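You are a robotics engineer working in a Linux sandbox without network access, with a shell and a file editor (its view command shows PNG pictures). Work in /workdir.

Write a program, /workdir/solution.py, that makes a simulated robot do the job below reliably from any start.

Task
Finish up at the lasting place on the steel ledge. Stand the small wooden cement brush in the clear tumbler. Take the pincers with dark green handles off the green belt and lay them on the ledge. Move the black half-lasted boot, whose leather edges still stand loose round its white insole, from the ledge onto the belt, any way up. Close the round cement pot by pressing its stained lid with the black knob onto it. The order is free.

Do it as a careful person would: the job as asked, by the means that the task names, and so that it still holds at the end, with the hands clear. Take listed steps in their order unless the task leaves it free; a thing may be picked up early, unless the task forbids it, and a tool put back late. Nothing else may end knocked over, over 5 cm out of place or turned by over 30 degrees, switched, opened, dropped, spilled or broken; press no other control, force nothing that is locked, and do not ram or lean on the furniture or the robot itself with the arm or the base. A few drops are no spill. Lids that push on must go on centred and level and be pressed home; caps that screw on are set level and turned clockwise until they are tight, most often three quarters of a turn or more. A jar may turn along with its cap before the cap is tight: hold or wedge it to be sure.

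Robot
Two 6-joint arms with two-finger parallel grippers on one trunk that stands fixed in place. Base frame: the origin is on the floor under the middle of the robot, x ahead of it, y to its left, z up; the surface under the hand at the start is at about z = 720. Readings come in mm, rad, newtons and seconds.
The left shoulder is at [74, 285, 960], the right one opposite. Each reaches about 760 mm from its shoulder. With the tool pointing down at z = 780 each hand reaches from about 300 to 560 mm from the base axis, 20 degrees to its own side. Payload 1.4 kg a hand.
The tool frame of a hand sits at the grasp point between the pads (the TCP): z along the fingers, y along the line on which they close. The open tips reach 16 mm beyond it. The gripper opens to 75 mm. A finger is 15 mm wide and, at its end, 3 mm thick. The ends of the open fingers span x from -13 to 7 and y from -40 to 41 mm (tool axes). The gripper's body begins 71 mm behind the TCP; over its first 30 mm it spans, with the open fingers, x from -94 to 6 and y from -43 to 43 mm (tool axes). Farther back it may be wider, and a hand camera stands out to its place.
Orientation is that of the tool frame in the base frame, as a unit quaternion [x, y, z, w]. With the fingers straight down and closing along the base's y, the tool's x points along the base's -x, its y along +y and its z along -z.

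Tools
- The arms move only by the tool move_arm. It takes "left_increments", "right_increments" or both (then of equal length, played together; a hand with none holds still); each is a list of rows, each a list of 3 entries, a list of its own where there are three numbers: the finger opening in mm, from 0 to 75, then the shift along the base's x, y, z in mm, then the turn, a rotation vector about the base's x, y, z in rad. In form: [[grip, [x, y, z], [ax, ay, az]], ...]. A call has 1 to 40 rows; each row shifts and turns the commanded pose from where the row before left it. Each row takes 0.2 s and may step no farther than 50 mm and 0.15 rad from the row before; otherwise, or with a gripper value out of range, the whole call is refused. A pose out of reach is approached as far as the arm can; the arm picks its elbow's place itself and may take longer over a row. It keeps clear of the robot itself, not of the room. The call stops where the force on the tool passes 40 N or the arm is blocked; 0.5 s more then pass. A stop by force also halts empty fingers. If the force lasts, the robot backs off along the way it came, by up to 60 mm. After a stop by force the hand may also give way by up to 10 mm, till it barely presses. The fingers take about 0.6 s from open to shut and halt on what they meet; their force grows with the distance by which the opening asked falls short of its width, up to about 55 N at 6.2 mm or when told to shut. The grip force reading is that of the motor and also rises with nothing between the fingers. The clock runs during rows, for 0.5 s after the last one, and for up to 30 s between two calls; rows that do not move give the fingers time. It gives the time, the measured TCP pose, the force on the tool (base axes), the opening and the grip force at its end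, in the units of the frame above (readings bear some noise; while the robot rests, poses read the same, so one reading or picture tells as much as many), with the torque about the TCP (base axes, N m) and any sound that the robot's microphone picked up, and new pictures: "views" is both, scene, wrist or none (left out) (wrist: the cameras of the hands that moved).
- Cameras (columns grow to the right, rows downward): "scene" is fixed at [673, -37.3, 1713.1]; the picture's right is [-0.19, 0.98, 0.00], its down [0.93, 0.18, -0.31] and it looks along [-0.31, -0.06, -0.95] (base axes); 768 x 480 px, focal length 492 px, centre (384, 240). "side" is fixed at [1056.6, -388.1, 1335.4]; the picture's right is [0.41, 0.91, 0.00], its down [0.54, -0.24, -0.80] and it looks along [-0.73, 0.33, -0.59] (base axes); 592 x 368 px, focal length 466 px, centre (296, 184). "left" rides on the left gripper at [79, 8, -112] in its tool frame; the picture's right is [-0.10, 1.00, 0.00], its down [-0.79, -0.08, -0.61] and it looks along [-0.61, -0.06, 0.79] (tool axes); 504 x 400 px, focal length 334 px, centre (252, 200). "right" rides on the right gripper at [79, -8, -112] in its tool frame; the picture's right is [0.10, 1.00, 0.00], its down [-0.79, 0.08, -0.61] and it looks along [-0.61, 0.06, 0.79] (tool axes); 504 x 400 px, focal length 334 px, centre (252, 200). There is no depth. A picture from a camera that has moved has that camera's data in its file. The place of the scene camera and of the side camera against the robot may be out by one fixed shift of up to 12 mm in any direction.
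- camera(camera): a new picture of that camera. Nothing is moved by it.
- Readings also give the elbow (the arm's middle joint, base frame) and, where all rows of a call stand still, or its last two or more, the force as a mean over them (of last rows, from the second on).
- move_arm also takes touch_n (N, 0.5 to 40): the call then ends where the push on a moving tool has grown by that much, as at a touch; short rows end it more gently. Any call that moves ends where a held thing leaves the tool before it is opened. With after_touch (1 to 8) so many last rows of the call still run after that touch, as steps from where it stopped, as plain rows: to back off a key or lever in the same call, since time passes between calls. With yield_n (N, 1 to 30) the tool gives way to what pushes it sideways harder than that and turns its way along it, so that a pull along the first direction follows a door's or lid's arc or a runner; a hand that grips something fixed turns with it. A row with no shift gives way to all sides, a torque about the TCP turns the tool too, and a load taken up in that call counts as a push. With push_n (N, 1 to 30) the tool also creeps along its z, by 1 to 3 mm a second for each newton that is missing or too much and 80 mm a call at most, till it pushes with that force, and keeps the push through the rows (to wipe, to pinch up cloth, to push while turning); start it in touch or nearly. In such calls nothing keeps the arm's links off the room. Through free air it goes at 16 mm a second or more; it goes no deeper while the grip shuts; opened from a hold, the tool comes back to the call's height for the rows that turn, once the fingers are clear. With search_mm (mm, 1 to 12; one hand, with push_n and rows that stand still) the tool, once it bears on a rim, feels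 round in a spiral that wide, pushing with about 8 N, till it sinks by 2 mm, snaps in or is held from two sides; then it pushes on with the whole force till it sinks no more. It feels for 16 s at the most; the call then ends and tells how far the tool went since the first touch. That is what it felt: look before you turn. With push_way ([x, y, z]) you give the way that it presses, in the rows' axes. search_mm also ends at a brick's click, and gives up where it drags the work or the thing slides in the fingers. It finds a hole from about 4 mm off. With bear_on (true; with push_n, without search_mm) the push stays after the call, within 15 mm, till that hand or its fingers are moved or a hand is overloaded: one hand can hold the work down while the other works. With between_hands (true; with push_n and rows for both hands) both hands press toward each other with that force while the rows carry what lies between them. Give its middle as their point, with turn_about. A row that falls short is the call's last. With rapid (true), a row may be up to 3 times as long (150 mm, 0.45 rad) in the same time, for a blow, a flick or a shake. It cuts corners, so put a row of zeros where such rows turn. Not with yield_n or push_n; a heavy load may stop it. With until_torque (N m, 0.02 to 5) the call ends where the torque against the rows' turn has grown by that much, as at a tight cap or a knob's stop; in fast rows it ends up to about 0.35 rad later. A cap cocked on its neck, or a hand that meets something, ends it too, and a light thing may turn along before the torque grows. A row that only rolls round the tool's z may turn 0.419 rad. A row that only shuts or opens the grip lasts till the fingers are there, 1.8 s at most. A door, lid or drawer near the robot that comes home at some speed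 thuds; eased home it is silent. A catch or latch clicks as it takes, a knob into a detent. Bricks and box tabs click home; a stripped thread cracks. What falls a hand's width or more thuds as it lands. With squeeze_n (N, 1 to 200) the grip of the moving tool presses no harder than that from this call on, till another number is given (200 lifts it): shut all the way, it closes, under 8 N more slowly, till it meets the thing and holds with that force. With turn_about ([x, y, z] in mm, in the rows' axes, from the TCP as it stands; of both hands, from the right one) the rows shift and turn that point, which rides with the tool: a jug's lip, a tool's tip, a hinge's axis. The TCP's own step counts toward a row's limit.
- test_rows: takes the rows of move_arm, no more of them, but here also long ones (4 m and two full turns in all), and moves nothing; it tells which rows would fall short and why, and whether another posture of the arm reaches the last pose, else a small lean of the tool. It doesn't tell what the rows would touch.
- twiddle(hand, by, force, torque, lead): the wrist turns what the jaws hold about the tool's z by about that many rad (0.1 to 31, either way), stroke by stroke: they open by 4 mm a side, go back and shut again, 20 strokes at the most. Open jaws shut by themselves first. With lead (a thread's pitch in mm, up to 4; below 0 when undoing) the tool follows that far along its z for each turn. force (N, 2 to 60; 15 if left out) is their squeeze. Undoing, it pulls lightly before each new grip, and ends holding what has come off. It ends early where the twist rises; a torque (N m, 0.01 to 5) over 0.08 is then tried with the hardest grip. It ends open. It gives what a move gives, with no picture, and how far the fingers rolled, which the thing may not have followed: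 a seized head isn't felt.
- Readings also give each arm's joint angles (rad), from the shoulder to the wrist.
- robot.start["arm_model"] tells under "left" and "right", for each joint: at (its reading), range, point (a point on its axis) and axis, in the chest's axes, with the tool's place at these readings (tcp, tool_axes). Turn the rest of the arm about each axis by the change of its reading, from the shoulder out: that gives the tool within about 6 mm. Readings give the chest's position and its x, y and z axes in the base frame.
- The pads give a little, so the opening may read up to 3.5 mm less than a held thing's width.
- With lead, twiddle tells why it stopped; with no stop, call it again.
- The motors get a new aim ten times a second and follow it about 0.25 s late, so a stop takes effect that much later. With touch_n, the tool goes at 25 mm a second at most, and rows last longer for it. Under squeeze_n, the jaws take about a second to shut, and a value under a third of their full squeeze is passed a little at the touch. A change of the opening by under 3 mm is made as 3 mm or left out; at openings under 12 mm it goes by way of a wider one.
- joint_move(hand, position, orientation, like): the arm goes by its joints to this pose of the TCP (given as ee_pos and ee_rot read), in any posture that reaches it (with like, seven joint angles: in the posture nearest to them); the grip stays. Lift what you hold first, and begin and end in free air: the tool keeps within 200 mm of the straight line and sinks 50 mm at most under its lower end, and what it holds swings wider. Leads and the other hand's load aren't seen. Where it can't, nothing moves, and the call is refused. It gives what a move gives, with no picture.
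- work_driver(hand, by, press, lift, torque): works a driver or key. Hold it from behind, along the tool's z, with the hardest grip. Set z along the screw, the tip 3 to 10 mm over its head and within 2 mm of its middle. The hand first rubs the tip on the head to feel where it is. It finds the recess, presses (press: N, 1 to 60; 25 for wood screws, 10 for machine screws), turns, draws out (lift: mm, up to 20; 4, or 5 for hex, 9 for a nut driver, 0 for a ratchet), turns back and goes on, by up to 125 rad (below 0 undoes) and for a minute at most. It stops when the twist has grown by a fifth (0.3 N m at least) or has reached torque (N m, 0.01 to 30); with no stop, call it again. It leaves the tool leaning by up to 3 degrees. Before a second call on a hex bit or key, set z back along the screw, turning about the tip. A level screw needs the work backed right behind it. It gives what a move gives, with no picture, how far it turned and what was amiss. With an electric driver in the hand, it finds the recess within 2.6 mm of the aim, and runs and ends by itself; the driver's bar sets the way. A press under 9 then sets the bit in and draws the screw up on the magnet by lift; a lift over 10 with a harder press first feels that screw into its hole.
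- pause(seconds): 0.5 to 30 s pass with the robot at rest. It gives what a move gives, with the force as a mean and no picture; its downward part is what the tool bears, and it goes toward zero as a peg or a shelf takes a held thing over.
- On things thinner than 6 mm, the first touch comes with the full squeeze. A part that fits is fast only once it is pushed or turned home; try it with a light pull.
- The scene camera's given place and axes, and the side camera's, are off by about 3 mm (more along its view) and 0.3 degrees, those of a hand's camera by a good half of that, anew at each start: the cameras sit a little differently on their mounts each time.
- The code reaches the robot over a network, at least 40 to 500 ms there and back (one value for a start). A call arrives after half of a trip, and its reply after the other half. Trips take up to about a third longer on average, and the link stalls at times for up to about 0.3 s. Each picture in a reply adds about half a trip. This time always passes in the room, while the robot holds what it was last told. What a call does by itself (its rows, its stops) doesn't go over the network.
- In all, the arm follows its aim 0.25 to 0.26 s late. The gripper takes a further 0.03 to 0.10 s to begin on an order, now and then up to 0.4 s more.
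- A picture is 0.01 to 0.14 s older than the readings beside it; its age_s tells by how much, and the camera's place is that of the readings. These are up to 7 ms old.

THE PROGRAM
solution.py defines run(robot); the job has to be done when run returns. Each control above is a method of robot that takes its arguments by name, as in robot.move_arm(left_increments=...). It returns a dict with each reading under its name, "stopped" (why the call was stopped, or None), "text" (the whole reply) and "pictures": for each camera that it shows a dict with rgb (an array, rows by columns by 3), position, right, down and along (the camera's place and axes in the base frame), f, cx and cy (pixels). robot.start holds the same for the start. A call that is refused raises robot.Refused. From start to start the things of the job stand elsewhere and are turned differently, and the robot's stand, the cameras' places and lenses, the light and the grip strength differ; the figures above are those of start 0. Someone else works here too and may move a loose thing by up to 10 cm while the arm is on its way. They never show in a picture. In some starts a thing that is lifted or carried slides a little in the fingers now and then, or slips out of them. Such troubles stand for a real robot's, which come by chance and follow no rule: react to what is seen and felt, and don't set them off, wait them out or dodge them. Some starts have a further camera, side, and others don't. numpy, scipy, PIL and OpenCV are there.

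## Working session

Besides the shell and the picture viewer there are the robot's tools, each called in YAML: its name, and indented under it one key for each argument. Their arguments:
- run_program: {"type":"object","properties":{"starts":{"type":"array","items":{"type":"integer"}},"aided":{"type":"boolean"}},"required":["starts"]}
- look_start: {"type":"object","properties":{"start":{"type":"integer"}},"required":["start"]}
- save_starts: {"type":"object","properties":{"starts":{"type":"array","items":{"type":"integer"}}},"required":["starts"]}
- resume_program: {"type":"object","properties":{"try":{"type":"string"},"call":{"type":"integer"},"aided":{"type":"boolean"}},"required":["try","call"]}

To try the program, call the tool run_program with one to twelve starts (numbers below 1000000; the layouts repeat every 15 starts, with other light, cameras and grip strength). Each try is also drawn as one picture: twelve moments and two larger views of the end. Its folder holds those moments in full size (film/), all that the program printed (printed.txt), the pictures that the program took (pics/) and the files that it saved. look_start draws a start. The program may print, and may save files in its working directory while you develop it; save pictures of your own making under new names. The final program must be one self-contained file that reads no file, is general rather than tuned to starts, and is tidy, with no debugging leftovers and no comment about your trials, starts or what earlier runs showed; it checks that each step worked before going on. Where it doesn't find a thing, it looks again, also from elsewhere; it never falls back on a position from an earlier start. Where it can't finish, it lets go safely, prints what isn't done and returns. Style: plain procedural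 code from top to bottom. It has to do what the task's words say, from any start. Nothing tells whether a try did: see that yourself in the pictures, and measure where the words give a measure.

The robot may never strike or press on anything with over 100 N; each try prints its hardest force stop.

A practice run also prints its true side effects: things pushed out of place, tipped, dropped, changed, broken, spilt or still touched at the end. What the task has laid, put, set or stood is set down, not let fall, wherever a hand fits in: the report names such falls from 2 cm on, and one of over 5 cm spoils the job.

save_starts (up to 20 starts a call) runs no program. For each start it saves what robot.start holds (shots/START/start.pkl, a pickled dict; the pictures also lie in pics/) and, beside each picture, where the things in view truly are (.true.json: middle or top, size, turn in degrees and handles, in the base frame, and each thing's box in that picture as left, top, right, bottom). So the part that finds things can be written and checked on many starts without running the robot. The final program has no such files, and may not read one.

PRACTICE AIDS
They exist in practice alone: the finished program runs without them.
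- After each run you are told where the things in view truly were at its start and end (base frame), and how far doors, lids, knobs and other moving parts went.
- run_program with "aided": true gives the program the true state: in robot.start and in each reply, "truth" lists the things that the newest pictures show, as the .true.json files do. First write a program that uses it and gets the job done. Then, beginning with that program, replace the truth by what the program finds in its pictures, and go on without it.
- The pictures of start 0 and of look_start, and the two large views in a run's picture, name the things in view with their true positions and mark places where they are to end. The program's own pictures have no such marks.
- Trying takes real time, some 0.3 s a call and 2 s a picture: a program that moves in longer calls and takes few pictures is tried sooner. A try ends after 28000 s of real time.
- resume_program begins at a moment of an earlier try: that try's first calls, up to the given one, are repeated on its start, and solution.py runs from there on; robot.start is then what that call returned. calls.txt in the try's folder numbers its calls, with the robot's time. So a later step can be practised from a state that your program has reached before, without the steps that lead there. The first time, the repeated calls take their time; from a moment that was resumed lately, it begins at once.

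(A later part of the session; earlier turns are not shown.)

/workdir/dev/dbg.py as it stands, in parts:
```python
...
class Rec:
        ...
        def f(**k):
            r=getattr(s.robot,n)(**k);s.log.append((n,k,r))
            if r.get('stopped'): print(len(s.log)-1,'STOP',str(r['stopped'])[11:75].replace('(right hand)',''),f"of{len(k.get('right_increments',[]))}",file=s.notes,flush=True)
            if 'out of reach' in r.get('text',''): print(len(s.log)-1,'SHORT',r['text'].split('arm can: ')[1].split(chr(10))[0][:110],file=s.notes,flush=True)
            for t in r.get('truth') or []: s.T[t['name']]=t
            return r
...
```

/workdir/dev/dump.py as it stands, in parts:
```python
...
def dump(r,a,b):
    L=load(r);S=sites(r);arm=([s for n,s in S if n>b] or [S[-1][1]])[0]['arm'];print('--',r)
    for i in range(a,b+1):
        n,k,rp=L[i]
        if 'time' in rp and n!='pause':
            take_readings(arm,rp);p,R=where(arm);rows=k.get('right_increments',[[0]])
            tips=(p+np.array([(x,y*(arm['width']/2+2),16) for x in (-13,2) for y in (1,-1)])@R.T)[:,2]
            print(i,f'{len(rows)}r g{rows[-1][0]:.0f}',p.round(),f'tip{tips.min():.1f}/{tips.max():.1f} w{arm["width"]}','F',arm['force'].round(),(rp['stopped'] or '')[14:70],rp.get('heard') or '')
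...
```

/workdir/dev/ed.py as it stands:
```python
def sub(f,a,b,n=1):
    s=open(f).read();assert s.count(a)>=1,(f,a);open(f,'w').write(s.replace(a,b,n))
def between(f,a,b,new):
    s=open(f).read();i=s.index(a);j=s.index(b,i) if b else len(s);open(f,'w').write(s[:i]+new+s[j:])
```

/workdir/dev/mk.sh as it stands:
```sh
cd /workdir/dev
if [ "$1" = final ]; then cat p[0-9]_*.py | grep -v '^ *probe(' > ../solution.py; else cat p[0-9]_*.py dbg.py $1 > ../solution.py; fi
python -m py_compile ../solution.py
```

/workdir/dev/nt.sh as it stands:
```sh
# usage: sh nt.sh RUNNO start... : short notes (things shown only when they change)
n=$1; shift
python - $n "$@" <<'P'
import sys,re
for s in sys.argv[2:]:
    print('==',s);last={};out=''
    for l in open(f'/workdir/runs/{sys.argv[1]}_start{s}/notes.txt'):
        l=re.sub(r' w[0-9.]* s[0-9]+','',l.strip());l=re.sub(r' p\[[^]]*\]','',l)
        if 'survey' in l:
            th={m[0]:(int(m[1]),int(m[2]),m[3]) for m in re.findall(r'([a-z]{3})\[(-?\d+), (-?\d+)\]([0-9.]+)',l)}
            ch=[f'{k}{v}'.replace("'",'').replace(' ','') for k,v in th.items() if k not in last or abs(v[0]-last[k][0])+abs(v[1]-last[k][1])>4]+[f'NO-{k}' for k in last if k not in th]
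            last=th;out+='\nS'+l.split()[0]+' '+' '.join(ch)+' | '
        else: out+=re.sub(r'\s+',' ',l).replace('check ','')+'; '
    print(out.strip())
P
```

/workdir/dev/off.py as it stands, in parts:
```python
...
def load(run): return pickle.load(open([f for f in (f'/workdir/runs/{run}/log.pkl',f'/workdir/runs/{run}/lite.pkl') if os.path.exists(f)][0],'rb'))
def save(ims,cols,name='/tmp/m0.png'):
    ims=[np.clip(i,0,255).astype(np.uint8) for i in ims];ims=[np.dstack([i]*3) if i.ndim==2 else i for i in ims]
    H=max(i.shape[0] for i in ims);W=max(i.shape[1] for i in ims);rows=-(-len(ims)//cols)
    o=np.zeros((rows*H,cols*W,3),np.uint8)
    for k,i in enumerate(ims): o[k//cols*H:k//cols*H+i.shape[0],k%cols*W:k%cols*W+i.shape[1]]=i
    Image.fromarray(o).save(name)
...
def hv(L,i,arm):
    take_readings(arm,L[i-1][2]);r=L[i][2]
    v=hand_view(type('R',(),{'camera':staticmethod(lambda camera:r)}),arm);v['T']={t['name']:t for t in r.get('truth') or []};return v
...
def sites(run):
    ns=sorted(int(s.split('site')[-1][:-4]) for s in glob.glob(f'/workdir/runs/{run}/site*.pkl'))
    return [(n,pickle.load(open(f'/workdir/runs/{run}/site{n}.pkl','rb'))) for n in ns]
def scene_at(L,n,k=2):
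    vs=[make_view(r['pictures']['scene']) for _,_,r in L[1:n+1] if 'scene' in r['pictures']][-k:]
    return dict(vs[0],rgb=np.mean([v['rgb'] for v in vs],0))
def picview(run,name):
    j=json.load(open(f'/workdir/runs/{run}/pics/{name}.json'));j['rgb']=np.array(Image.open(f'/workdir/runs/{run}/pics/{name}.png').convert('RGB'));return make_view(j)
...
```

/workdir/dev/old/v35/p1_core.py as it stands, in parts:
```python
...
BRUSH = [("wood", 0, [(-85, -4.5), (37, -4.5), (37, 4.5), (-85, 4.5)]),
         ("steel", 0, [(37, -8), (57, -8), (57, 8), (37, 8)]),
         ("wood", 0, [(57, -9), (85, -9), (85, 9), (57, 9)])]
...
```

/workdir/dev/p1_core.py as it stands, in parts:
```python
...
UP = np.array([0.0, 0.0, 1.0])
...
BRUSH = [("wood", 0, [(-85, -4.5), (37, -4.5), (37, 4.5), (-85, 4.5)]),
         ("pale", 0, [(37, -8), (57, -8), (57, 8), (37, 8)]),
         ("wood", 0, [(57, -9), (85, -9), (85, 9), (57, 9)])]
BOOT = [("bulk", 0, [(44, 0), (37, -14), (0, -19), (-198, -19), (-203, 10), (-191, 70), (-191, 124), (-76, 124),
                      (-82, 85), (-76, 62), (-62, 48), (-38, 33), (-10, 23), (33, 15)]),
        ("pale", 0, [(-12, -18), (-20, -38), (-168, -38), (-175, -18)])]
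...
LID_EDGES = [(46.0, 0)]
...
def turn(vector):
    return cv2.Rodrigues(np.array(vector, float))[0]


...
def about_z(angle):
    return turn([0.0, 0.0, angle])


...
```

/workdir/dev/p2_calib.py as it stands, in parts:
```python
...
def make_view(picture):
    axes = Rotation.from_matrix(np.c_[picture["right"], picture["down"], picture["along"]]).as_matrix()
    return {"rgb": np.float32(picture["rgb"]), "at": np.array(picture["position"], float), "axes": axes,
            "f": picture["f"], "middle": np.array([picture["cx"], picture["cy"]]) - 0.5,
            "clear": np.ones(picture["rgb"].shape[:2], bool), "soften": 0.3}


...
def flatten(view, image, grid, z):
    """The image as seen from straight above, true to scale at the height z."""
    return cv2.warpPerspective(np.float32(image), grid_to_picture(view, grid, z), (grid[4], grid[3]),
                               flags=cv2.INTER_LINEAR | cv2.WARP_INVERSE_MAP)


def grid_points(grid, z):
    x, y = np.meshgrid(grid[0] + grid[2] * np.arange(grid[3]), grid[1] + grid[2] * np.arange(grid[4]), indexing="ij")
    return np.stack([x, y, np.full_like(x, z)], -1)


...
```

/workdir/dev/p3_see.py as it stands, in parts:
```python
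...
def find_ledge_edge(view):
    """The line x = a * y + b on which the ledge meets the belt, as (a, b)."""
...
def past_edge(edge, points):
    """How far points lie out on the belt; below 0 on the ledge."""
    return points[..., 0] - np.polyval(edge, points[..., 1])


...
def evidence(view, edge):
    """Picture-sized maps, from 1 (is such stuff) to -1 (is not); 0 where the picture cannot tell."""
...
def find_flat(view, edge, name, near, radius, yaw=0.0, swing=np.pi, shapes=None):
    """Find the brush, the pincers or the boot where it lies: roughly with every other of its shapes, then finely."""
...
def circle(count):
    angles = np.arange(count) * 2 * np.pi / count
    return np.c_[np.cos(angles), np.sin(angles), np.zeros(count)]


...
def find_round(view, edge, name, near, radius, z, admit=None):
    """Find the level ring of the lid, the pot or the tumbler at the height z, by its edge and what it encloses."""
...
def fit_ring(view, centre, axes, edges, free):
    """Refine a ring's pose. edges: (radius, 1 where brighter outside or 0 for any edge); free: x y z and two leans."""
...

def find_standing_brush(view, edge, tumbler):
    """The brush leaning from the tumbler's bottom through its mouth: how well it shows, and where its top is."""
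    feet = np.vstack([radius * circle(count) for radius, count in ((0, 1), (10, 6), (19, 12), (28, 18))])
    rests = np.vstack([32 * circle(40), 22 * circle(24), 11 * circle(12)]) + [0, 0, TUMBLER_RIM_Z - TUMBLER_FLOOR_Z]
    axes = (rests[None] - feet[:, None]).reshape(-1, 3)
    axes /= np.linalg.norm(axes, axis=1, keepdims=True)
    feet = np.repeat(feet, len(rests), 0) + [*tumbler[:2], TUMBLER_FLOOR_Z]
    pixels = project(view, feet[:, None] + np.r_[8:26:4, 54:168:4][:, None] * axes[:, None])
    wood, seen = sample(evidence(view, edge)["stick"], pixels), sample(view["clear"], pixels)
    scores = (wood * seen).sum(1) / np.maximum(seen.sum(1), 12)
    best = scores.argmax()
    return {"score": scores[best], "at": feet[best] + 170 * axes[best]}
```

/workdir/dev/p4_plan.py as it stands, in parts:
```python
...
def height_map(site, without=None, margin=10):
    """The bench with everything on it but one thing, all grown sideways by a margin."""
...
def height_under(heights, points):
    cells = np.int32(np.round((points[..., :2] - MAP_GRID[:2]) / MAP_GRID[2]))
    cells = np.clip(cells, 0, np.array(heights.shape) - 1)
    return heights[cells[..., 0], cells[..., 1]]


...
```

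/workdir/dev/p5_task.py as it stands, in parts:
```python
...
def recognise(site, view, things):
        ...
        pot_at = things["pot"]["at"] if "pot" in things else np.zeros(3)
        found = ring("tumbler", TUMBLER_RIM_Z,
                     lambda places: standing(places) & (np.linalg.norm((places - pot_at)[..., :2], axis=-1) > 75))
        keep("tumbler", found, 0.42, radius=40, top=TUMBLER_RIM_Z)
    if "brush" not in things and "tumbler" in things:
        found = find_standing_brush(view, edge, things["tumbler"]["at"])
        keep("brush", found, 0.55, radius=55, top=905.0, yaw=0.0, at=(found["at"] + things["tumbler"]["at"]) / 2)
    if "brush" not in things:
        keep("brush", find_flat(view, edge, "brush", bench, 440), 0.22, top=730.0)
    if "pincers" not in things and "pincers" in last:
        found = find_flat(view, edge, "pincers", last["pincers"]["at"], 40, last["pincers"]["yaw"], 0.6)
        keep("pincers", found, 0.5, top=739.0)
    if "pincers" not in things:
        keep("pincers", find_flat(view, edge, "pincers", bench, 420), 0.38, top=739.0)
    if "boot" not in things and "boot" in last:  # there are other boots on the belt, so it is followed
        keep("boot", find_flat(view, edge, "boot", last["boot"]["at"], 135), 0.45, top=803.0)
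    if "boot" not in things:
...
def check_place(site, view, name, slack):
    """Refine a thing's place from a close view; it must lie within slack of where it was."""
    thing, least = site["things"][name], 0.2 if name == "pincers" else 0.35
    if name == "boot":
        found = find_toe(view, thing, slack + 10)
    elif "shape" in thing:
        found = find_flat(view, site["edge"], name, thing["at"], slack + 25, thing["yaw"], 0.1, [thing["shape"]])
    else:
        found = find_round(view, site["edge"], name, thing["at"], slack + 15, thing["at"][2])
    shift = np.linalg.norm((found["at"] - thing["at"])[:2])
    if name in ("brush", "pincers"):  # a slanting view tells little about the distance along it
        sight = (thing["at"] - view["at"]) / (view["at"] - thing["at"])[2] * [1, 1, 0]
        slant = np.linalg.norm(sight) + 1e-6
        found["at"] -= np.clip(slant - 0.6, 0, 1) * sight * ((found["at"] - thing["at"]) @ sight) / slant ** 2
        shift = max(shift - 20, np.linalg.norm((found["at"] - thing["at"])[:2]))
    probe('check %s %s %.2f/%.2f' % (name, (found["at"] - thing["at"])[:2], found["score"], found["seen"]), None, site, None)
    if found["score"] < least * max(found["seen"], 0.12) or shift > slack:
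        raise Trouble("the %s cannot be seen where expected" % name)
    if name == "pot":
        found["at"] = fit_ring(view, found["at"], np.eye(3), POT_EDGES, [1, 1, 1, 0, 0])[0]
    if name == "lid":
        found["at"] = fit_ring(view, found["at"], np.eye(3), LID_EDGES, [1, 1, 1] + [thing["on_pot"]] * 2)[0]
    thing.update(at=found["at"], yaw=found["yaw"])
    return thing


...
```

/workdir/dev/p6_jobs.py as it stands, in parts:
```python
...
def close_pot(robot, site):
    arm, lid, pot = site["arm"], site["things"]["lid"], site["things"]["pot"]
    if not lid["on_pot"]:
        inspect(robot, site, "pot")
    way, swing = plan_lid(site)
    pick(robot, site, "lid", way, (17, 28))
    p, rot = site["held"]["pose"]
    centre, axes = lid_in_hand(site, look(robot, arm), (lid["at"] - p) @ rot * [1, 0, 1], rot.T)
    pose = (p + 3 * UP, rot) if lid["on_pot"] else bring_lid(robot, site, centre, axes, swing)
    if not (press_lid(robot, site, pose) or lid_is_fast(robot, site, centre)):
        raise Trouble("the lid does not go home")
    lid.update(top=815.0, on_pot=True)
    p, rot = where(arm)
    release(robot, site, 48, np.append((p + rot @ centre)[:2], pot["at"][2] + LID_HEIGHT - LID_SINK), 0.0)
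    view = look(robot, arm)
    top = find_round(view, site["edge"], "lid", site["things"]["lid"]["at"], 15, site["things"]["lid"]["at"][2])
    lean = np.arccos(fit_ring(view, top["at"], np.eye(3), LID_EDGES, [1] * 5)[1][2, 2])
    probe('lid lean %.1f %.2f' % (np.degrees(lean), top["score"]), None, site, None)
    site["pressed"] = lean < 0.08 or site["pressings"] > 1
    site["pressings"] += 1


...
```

View /tmp/m0.png

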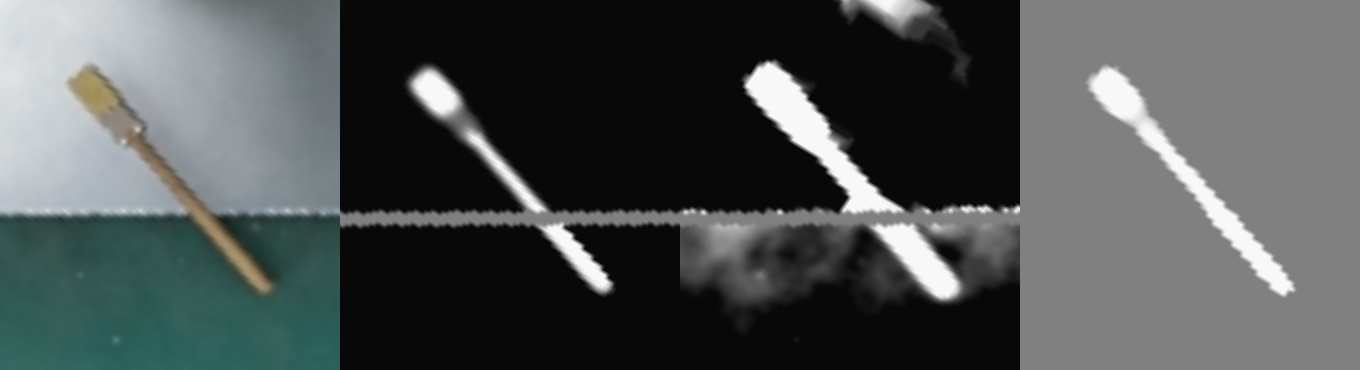

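```bash
cd /workdir/dev; cat ../runs/0[2-4]*/notes.txt | grep -o 'bru\[[-0-9, ]*\]0\.[0-4][0-9]' | sed 's/.*\]//' | sort | uniq -c | tr '\n' ' '; echo
python3 - <<'E'
exec(open('ed.py').read())
sub('p1_core.py','''("pale", 0, [(37, -8)''','''("steel", 0, [(37, -8)''')
sub('p3_see.py','''def find_standing_brush(''','''def fit_lid(view, centre):
    """The middle and the axes of the lid's top: level, unless a leaning ring fits clearly better."""
    level = fit_ring(view, centre, np.eye(3), LID_EDGES, [1, 1, 1, 0, 0])
    leaning = max((fit_ring(view, centre, turn(lean), LID_EDGES, [1] * 5) for lean in (0 * UP, *0.2 * circle(4))),
                  key=lambda fit: fit[2])
    return (leaning if leaning[2] > 1.15 * level[2] else level)[:2]


def find_standing_brush(''')
sub('p5_task.py','''        found["at"] = fit_ring(view, found["at"], np.eye(3), LID_EDGES, [1, 1, 1] + [thing["on_pot"]] * 2)[0]
''','''        found["at"], thing["axes"] = fit_lid(view, found["at"])
''')
sub('p6_jobs.py','''(lid["at"] - p) @ rot * [1, 0, 1], rot.T)''','''(lid["at"] - p) @ rot * [1, 0, 1], rot.T @ lid["axes"])''')
E
cat > t32.py <<'E'
from off import *
import re
runs=[os.path.basename(os.path.dirname(p)) for p in sorted(glob.glob('/workdir/runs/0[34]*/log.pkl'))][int(sys.argv[1])::2]
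for r in runs:
    idx=[int(l.split()[0]) for l in open(f'/workdir/runs/{r}/notes.txt') if ' check lid' in l][:6]
    if not idx: continue
    L=load(r);S=sites(r);o=r[-3:];prev=None
    for i in idx:
        n,s=[x for x in S if x[0]<i][-1];t=s['things']['lid'];v=hv(L,i,s['arm']);f=find_round(v,s['edge'],'lid',t['at'],40,t['at'][2])
        t0=time.time();level=fit_ring(v,f['at'],np.eye(3),LID_EDGES,[1,1,1,0,0])
        ln=max((fit_ring(v,f['at'],turn(l),LID_EDGES,[1]*5) for l in (0*UP,*0.2*circle(4))),key=lambda x:x[2])
        o+=' | %.2f x%.2f %.0fdeg z%.0f/%.0f'%(level[2],ln[2]/level[2],np.degrees(np.arccos(ln[1][2,2])),level[0][2],ln[0][2]);t['at']=(ln if ln[2]>1.15*level[2] else level)[0]
    print(o,'%.1fs'%(time.time()-t0),flush=True);del L
E
export OMP_NUM_THREADS=1; (python3 t32.py 0 > /tmp/a.txt &  python3 t32.py 1 > /tmp/b.txt; wait); cat /tmp/a.txt /tmp/b.txt
```

```text
      3 0.37       1 0.39       1 0.40      12 0.41      22 0.42       4 0.43       3 0.44       5 0.45       8 0.46       2 0.47       7 0.48      17 0.49 
187 | 0.89 x1.00 1deg z726/726 | 0.72 x1.01 1deg z727/726 0.4s
191 | 0.89 x1.00 1deg z724/723 | 0.70 x1.01 1deg z723/723 0.4s
194 | 0.87 x1.00 1deg z727/726 | 0.70 x1.01 1deg z727/726 0.4s
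197 | 0.89 x1.00 1deg z728/727 | 0.71 x1.01 1deg z728/727 0.4s
207 | 0.87 x1.00 1deg z731/731 | 0.73 x1.01 1deg z732/731 0.4s
195 | 0.89 x1.00 1deg z726/726 | 0.68 x1.01 1deg z727/726 0.4s
200 | 0.88 x1.00 1deg z729/728 | 0.70 x1.01 1deg z729/728 0.4s
203 | 0.88 x1.00 1deg z727/727 | 0.69 x1.00 1deg z727/727 0.4s
189 | 0.87 x1.00 1deg z727/727 | 0.70 x1.00 1deg z727/727 0.4s
192 | 0.90 x1.00 1deg z727/726 | 0.74 x1.01 1deg z729/728 0.4s
196 | 0.91 x1.00 1deg z727/725 | 0.73 x1.01 1deg z727/726 0.4s
198 | 0.86 x1.00 1deg z733/733 | 0.68 x1.01 1deg z732/732 0.4s
208 | 0.90 x1.00 1deg z726/726 | 0.71 x1.01 1deg z727/726 0.4s
199 | 0.90 x1.00 1deg z725/724 | 0.72 x1.02 1deg z725/724 0.4s
201 | 0.86 x1.00 1deg z728/728 | 0.68 x1.00 1deg z728/728 0.4s
205 | 0.91 x1.00 1deg z724/723 | 0.74 x1.01 1deg z725/725 0.4sTraceback (most recent call last):
  File "/workdir/dev/t32.py", line 9, in <module>
    n,s=[x for x in S if x[0]<i][-1];t=s['things']['lid'];v=hv(L,i,s['arm']);f=find_round(v,s['edge'],'lid',t['at'],40,t['at'][2])
        ~~~~~~~~~~~~~~~~~~~~~~~~^^^^
IndexError: list index out of range
Traceback (most recent call last):
  File "/workdir/dev/t32.py", line 9, in <module>
    n,s=[x for x in S if x[0]<i][-1];t=s['things']['lid'];v=hv(L,i,s['arm']);f=find_round(v,s['edge'],'lid',t['at'],40,t['at'][2])
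        ~~~~~~~~~~~~~~~~~~~~~~~~^^^^
IndexError: list index out of range
```

```bash
cd /workdir/dev; sed -i 's/bench, 440), 0.22, top=730.0)/bench, 440), 0.27, top=730.0)/' p5_task.py; grep -n "bench, 440" p5_task.py; sh mk.sh
```

```text
123:        keep("brush", find_flat(view, edge, "brush", bench, 440), 0.27, top=730.0)
```

resume_program:
  try: "041_start235"
  call: 91

```text
start 235: the program ran to its end; ended at 769 s after 310 calls; force stops 0; side effects: none; picture: runs/042_start235/film.png
truly, at the start (base frame, mm): cement brush middle [407.0, -310.0, 720.0], turned 0.0 degrees; tea glass top [279.0, 20.0, 732.0], turned -143.0 degrees; lasting pincers middle [545.0, -136.0, 724.0], turned -168.0 degrees; steel ledge top [257.0, 350.0, 720.0], turned 0.0 degrees; half-lasted boot middle [280.0, -181.0, 755.0], turned -89.0 degrees; green belt top [640.0, 150.0, 716.0], turned 0.0 degrees; cement pot middle [252.0, -406.0, 751.0], turned 42.0 degrees; tumbler middle [279.0, 20.0, 766.0], turned -143.0 degrees; outer heel margin of the first open boot middle [196.0, -130.0, 790.0], turned to 72.0 degrees (shut 0.0, open 125.0); outer ball margin of the first open boot middle [197.0, -203.0, 799.0], turned to 72.0 degrees (shut 0.0, open 125.0); lasted boot middle [466.0, 116.0, 749.0], turned 84.0 degrees; cement pot lid middle [460.0, -400.0, 733.0], turned 0.0 degrees; green pincer handle middle [546.0, -110.0, 724.0], turned to 12.9 degrees (shut 0.0, open 32.0); lasted boot middle [590.0, 192.0, 749.0], turned 102.0 degrees
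truly, at the end (base frame, mm): cement brush middle [289.0, 53.0, 816.0], turned 161.0 degrees; tea glass top [280.0, 22.0, 732.0], turned -143.0 degrees; lasting pincers middle [545.0, -136.0, 724.0], turned -168.0 degrees; steel ledge top [257.0, 350.0, 720.0], turned 0.0 degrees; half-lasted boot middle [280.0, -181.0, 755.0], turned -89.0 degrees; green belt top [640.0, 150.0, 716.0], turned 0.0 degrees; cement pot middle [253.0, -406.0, 751.0], turned 42.0 degrees; cement pot lid middle [253.0, -406.0, 792.0], turned -25.0 degrees; flask cap middle [102.0, 722.0, 636.0], turned 0.0 degrees; start button middle [501.0, -717.0, 788.0], slid to -0.0 (shut 0.0, open 4.0); lasted boot middle [476.0, 446.0, 779.0], turned -19.0 degrees; lasted boot middle [493.0, 638.0, 779.0], turned 2.0 degrees; outer ball margin of the first open boot middle [197.0, -203.0, 799.0], turned to 71.8 degrees (shut 0.0, open 125.0); stop button middle [501.0, -783.0, 788.0], slid to -0.0 (shut 0.0, open 4.0); belt direction switch middle [564.0, -726.0, 792.0], turned to -40.0 degrees (shut -40.0, open 40.0)
truly, parts that move: outer heel margin of the first open boot turns from 0 (shut) to 125 (open) degrees: 72 at the start, 71.8 to 72 on the way, 71.8 at the end; outer ball margin of the first open boot turns from 0 (shut) to 125 (open) degrees: 72 at the start, 71.8 to 72 on the way, 71.8 at the end; green pincer handle turns from 0 (shut) to 32 (open) degrees: 12.9 at the start, 12.9 to 12.9 on the way, 12.9 at the end; start button slides from 0 (shut) to 4 (open) mm: -0 at the start, -0 to -0 on the way, -0 at the end; stop button slides from 0 (shut) to 4 (open) mm: -0 at the start, -0 to -0 on the way, -0 at the end; belt direction switch turns from -40 (shut) to 40 (open)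 degrees: -40 at the start, -40 to -40 on the way, -40 at the end; inner ball margin of the first open boot turns from 0 (shut) to 125 (open) degrees: 72.2 at the start, 72.2 to 72.2 on the way, 72.2 at the end
Trouble in closing the cement pot: a pose is out of reach
Trouble in closing the cement pot: the arm does not get there: stopped in row 13 (right hand): the held thing left the tool; the commanded pose is now the measured one
Trouble in moving the boot onto the belt: there is no room for the boot on the belt
Trouble in moving the boot onto the belt: there is no room for the boot on the belt
Trouble in moving the boot onto the belt: there is no room for the boot on the belt
Trouble in moving the boot onto the belt: there is no room for the boot on the belt
Trouble in moving the boot onto the belt: there is no room for the boot on the belt
Trouble in moving the boot onto the belt: there is no room for the boot on the belt
Trouble in moving the boot onto the belt: there is no room for the boot on the belt
Trouble in moving the boot onto the belt: there is no room for the boot on the belt
Trouble in moving the boot onto the belt: there is no room for the boot on the belt
Trouble in moving the boot onto the belt: there is no room for the boot on the belt
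Trouble in laying the pincers on the ledge: there is no way to take the pincers and lay them down
Trouble in laying the pincers on the ledge: there is no way to take the pincers and lay them down
Trouble in laying the pincers on the ledge: there is no way to take the pincers and lay them down
Trouble in laying the pincers on the ledge: there is no way to take the pincers and lay them down
Trouble in laying the pincers on the ledge: there is no way to take the pincers and lay them down
Trouble in laying the pincers on the ledge: there is no way to take the pincers and lay them down
Trouble in laying the pincers on the ledge: there is no way to take the pincers and lay them down
Trouble in laying the pincers on the ledge: there is no way to take the pincers and lay them down
Trouble in laying the pincers on the ledge: there is no way to take the pincers and lay them down
Trouble in laying the pincers on the ledge: there is no way to take the pincers and lay them down
Not done: moving the boot onto the belt; laying the pincers on the ledge
```

resume_program:
  try: "041_start234"
  call: 87

```text
start 234: the program ran to its end; ended at 505 s after 211 calls; force stops 0; side effects: none; picture: runs/043_start234/film.png
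truly, at the start (base frame, mm): cement brush middle [457.0, -310.0, 720.0], turned 0.0 degrees; tea glass top [304.0, 24.0, 732.0], turned 110.0 degrees; lasting pincers middle [596.0, -134.0, 724.0], turned -44.0 degrees; steel ledge top [307.0, 350.0, 720.0], turned 0.0 degrees; half-lasted boot middle [330.0, -181.0, 755.0], turned -89.0 degrees; green belt top [690.0, 150.0, 716.0], turned 0.0 degrees; cement pot middle [240.0, -410.0, 751.0], turned -39.0 degrees; tumbler middle [304.0, 24.0, 766.0], turned 110.0 degrees; outer heel margin of the first open boot middle [246.0, -130.0, 790.0], turned to 72.0 degrees (shut 0.0, open 125.0); outer ball margin of the first open boot middle [247.0, -203.0, 799.0], turned to 72.0 degrees (shut 0.0, open 125.0); inner heel margin of the first open boot middle [241.0, -135.0, 730.0], turned to 72.0 degrees (shut 0.0, open 125.0); inner ball margin of the first open boot middle [241.0, -209.0, 731.0], turned to 72.0 degrees (shut 0.0, open 125.0); lasted boot middle [516.0, 116.0, 749.0], turned 84.0 degrees; cement pot lid middle [510.0, -400.0, 733.0], turned 0.0 degrees; green pincer handle middle [574.0, -147.0, 724.0], turned to 12.9 degrees (shut 0.0, open 32.0)
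truly, at the end (base frame, mm): cement brush middle [321.0, 58.0, 816.0], turned 158.0 degrees; tea glass top [307.0, 28.0, 732.0], turned 110.0 degrees; lasting pincers middle [309.0, -305.0, 728.0], turned -46.0 degrees; steel ledge top [307.0, 350.0, 720.0], turned 0.0 degrees; half-lasted boot middle [550.0, -173.0, 751.0], turned -82.0 degrees; green belt top [690.0, 150.0, 716.0], turned 0.0 degrees; cement pot middle [240.0, -409.0, 751.0], turned -39.0 degrees; cement pot lid middle [240.0, -409.0, 792.0], turned -64.0 degrees; green pincer handle middle [294.0, -303.0, 728.0], turned to 0.0 degrees (shut 0.0, open 32.0); lasted boot middle [526.0, 446.0, 779.0], turned -19.0 degrees; start button middle [551.0, -717.0, 788.0], slid to -0.0 (shut 0.0, open 4.0)
truly, parts that move: outer heel margin of the first open boot turns from 0 (shut) to 125 (open) degrees: 72 at the start, 71.8 to 72 on the way, 71.8 at the end; outer ball margin of the first open boot turns from 0 (shut) to 125 (open) degrees: 72 at the start, 71.8 to 72 on the way, 71.8 at the end; inner heel margin of the first open boot turns from 0 (shut) to 125 (open) degrees: 72 at the start, 72 to 72.2 on the way, 72.2 at the end; inner ball margin of the first open boot turns from 0 (shut) to 125 (open) degrees: 72 at the start, 72 to 72.2 on the way, 72.2 at the end; green pincer handle turns from 0 (shut) to 32 (open) degrees: 12.9 at the start, -0 to 12.9 on the way, 0 at the end; start button slides from 0 (shut) to 4 (open) mm: -0 at the start, -0 to -0 on the way, -0 at the end; belt direction switch turns from -40 (shut) to 40 (open) degrees: -40 at the start, -40 to -40 on the way, -40 at the end; stop button slides from 0 (shut) to 4 (open) mm: -0 at the start, -0 to -0 on the way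, -0 at the end
All done.
```

```bash
cd /workdir/dev; sh nt.sh 042 235 | cut -c1-330 | head -7
cat > t33.py <<'E'
from off import *
ims=[]
for r,k in (('042_start235',-1),('035_start205',2)):
    L=load(r);S=sites(r);n,s=S[k];v=scene_at(L,n);g=(100.,-620.,1.2,520,660);im=flatten(v,v['rgb'],g,720.)
    h=height_under(height_map(s,None,0),grid_points(g,0));im[...,0]+=70*(h>721);im[...,2]+=90*(height_under(s['strangers'],grid_points(g,0))>721);ims.append(im)
    print(r,s['edge'],{k:(t['at'].round(),round(float(t['yaw']),2)) for k,t in s['things'].items()},s['arm']['error'][12:15]);pickle.dump(s,open(f'/workdir/dev/site{r[-3:]}.pkl','wb'))
save(ims,2)
E
python3 t33.py
```

```text
== 235
S38 lid(374,-52,0.90) pot(240,-406,0.70) tum(267,24,0.81) bru(332,-421,0.75) pin(542,-128,0.62) boo(177,-250,0.79) | 41 pot [3. 1.5] 0.77/1.00; 44 lid [0. 3.] 0.48/1.00; 48 lid [-3. -4.5] 0.42/0.87; 53 down [2. 1.3 3.2] F5; 54 shut 22.0; 63 rim [ 1.2 -1.6 0. ] 0.25 F1; 
S74  | 77 pot [4.5 1.5] 0.78/1.00; 80 lid [0. 4.5] 0.48/1.00; 85 lid [-3. -4.5] 0.44/0.87; 92 down [ 0.4 0.3 -1.6] F0; 93 shut 21.3; 99 STOP row 13 : the held thing left the tool; the commanded of30; 
S104 lid(378,-236,0.76) | 107 pot [3. 3.] 0.77/1.00; 110 lid [-1.5 0. ] 0.91/1.00; 114 lid [0. 0.] 0.63/0.84; 117 down [ 0.6 -0.2 -0. ] F2; 118 shut 22.8; 129 rim [-1.6 0. 0. ] 0.24 F-1; 136 over F-2; 145 contact F12; 151 pressed F30; 158 lid lean 1.2 0.78; 
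S161 lid(249,-402,0.60) pot(249,-402,0.60) | 164 tumbler [1.5 3. ] 0.89/1.00; 167 brush [-1. 0.] 0.65/0.78; 171 brush [-1. 0.] 0.68/0.80; 176 down [ 1.8 -0. -3.9] F9; 177 shut 7.7; 
S188 bru(477,-376,0.86) | 191 tumbler [1.5 3. ] 0.87/1.00; 194 brush [-6. 1.] 0.40/0.46; 199 brush [0. 2.] 0.43/0.49; 205 down [-1.1 0. -3.9] F8; 206 shut 8.0; 212 scene [3. 1.5 0. ] 0.60 F-2; 222 lag 6.3 F-3; 226 stood 1.00 F1; 
S230 tum(269,27,0.79) bru(275,51,0.98) | 
042_start235 [ -0.  359.5] {'lid': (array([ 249., -402.,  790.]), 0.0), 'pot': (array([ 249., -402.,  782.]), 0.0), 'tumbler': (array([269.,  27., 812.]), 0.0), 'brush': (array([275.,  51., 855.]), 0.0), 'pincers': (array([ 542., -128.,  726.]), -2.8), 'boot': (array([ 177., -252.,  760.]), -1.6)} [-1.   9.4  1.7]
035_start205 [  0.  367.9] {'lid': (array([ 255., -399.,  790.]), 0.0), 'pot': (array([ 255., -399.,  782.]), 0.0), 'tumbler': (array([276.,  32., 812.]), 0.0), 'brush': (array([ 452., -379.,  720.]), 1.63), 'pincers': (array([ 549., -122.,  726.]), -2.82), 'boot': (array([ 212., -256.,  760.]), -1.54)} [ 7.4 13.9  9.4]
```

View /tmp/m0.png

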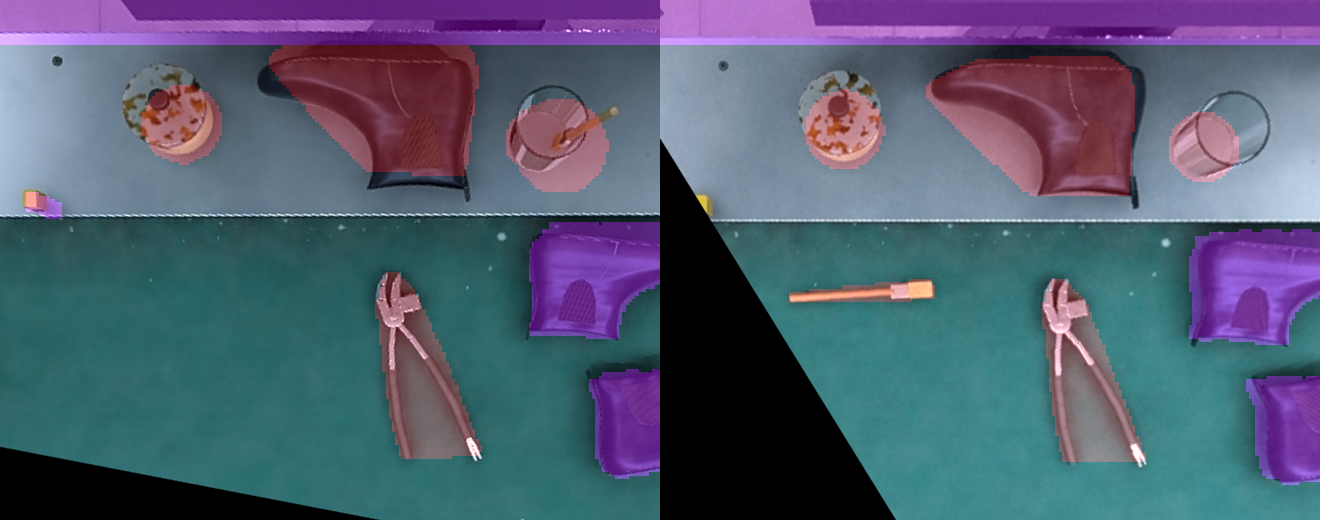

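```bash
cd /workdir/dev; cat > t34.py <<'E'
from off import *
# first clear scene of each start that has pictures
D={}
for r in sorted(glob.glob('/workdir/runs/0*_start*')):
    run=os.path.basename(r);n=int(run.split('start')[1])
    if n in D or int(run[:3])<10 or run[:3] in('040','042','043'): continue
    nm=[os.path.basename(p)[:-4] for p in sorted(glob.glob(r+'/pics/*_scene.png'))]
    if len(nm)>=4 and int(nm[3][:3])<12: vs=[picview(run,x) for x in nm[1:3]]
    elif os.path.exists(r+'/log.pkl'):
        L=load(run);vs=[make_view(x['pictures']['scene']) for _,_,x in L[1:12] if 'scene' in x['pictures']][:2];del L
        if len(vs)<2: continue
    else: continue
    v=dict(vs[0],rgb=np.float16((vs[0]['rgb']+vs[1]['rgb'])/2));D[n]=v
pickle.dump(D,open('/workdir/dev/firsts.pkl','wb'));print(len(D))
E
python3 t34.py; ls /tmp/*.pkl ../shots | tr '\n' ' '
cat > t35.py <<'E'
from off import *
import multiprocessing as mp
D=pickle.load(open('/workdir/dev/firsts.pkl','rb'))
def one(n):
    v=dict(D[n],rgb=np.float32(D[n]['rgb']));e=find_ledge_edge(v);f=find_flat(v,e,'boot',np.array([np.polyval(e,-250)-111,-250.]),111,-1.55,0.4)
    return '%d(L%d) e%.0f dx%.0f y%.0f yaw%.2f s%.2f'%(n,n%15,np.polyval(e,-250),past_edge(e,f['at']),f['at'][1],f['yaw'],f['score'])
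cv2.setNumThreads(1)
with mp.Pool(2) as P: R=P.map(one,sorted(D,key=lambda n:n%15))
for i in range(0,len(R),4): print(' | '.join(R[i:i+4]))
E
OMP_NUM_THREADS=1 python3 t35.py
cat > t36.py <<'E'
from off import *
D=pickle.load(open('/workdir/dev/firsts.pkl','rb'));ims=[]
for n in map(int,sys.argv[1:]):
    v=dict(D[n],rgb=np.float32(D[n]['rgb']));e=find_ledge_edge(v);f=find_flat(v,e,'boot',np.array([np.polyval(e,-250)-111,-250.]),111,-1.55,0.4)
    g=(e[1]-270,-400.,0.9,330,500);ev=evidence(v,e);row=[flatten(v,v['rgb'],g,760.)*1.5]+[np.dstack([128+120*flatten(v,ev[k],g,760.)]*3) for k in('bulk','clutter')]
    for im in row:
        for _,_,p in BOOT: cv2.polylines(im,[np.int32(((np.array(p)@about_z(f['yaw'])[:2,:2].T+f['at'][:2]-g[:2])/g[2])[:,::-1])],True,(255,0,0))
    ims+=row
save(ims,3)
E
python3 t36.py 235 205
```

```text
60
/tmp/arm0.pkl /tmp/arm1.pkl /tmp/arm13.pkl /tmp/arm15.pkl /tmp/arm2.pkl /tmp/arm3.pkl /tmp/brushes.pkl /tmp/cal.pkl /tmp/down.pkl /tmp/ends.pkl /tmp/err0.pkl /tmp/pinc.pkl /tmp/sight.pkl /tmp/sight2.pkl /tmp/wide.pkl  ../shots: 0 1 10 11 12 13 14 15 16 17 18 19 2 3 4 5 6 7 8 9 150(L0) e419 dx-152 y-266 yaw-1.55 s0.82 | 195(L0) e420 dx-149 y-255 yaw-1.50 s0.83 | 210(L0) e419 dx-151 y-252 yaw-1.52 s0.83 | 225(L0) e422 dx-150 y-272 yaw-1.52 s0.83
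166(L1) e422 dx-149 y-249 yaw-1.50 s0.82 | 196(L1) e421 dx-149 y-256 yaw-1.52 s0.82 | 211(L1) e427 dx-150 y-267 yaw-1.52 s0.82 | 226(L1) e415 dx-151 y-259 yaw-1.54 s0.80
17(L2) e407 dx-152 y-255 yaw-1.55 s0.80 | 137(L2) e424 dx-151 y-263 yaw-1.55 s0.81 | 182(L2) e419 dx-153 y-257 yaw-1.54 s0.83 | 197(L2) e412 dx-150 y-258 yaw-1.55 s0.79
212(L2) e422 dx-150 y-273 yaw-1.54 s0.80 | 227(L2) e413 dx-153 y-249 yaw-1.55 s0.79 | 3(L3) e426 dx-150 y-263 yaw-1.55 s0.81 | 198(L3) e409 dx-152 y-246 yaw-1.55 s0.80
213(L3) e433 dx-150 y-275 yaw-1.51 s0.79 | 228(L3) e413 dx-153 y-252 yaw-1.55 s0.81 | 199(L4) e481 dx-153 y-301 yaw-1.56 s0.83 | 214(L4) e476 dx-152 y-303 yaw-1.55 s0.82
229(L4) e481 dx-152 y-305 yaw-1.55 s0.83 | 200(L5) e481 dx-149 y-212 yaw-1.51 s0.84 | 215(L5) e477 dx-152 y-214 yaw-1.55 s0.83 | 230(L5) e456 dx-147 y-212 yaw-1.50 s0.81
6(L6) e471 dx-151 y-271 yaw-1.54 s0.83 | 201(L6) e464 dx-154 y-272 yaw-1.56 s0.83 | 216(L6) e462 dx-152 y-247 yaw-1.55 s0.82 | 231(L6) e469 dx-152 y-257 yaw-1.56 s0.83
187(L7) e408 dx-153 y-261 yaw-1.56 s0.80 | 217(L7) e421 dx-154 y-257 yaw-1.56 s0.80 | 232(L7) e428 dx-152 y-261 yaw-1.52 s0.82 | 203(L8) e419 dx-150 y-263 yaw-1.55 s0.79
218(L8) e422 dx-156 y-266 yaw-1.45 s0.80 | 233(L8) e420 dx-153 y-268 yaw-1.56 s0.80 | 9(L9) e410 dx-154 y-263 yaw-1.55 s0.81 | 174(L9) e430 dx-151 y-251 yaw-1.52 s0.84
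189(L9) e410 dx-153 y-257 yaw-1.55 s0.80 | 219(L9) e424 dx-152 y-247 yaw-1.54 s0.78 | 234(L9) e420 dx-155 y-268 yaw-1.55 s0.82 | 25(L10) e365 dx-152 y-253 yaw-1.55 s0.80
175(L10) e374 dx-152 y-259 yaw-1.55 s0.77 | 205(L10) e368 dx-156 y-255 yaw-1.55 s0.79 | 220(L10) e368 dx-154 y-278 yaw-1.44 s0.79 | 235(L10) e360 dx-152 y-260 yaw-1.52 s0.79
191(L11) e426 dx-152 y-313 yaw-1.56 s0.81 | 221(L11) e423 dx-153 y-314 yaw-1.54 s0.81 | 236(L11) e415 dx-151 y-316 yaw-1.52 s0.81 | 12(L12) e469 dx-149 y-215 yaw-1.52 s0.82
102(L12) e464 dx-152 y-201 yaw-1.55 s0.81 | 192(L12) e472 dx-154 y-207 yaw-1.52 s0.82 | 207(L12) e478 dx-147 y-212 yaw-1.49 s0.82 | 222(L12) e459 dx-151 y-215 yaw-1.52 s0.83
13(L13) e418 dx-150 y-301 yaw-1.54 s0.81 | 103(L13) e419 dx-152 y-310 yaw-1.54 s0.82 | 208(L13) e428 dx-153 y-317 yaw-1.52 s0.82 | 223(L13) e423 dx-152 y-314 yaw-1.52 s0.82
164(L14) e426 dx-151 y-313 yaw-1.55 s0.81 | 194(L14) e408 dx-150 y-306 yaw-1.54 s0.83 | 209(L14) e426 dx-153 y-303 yaw-1.52 s0.82 | 224(L14) e418 dx-154 y-306 yaw-1.55 s0.81
```

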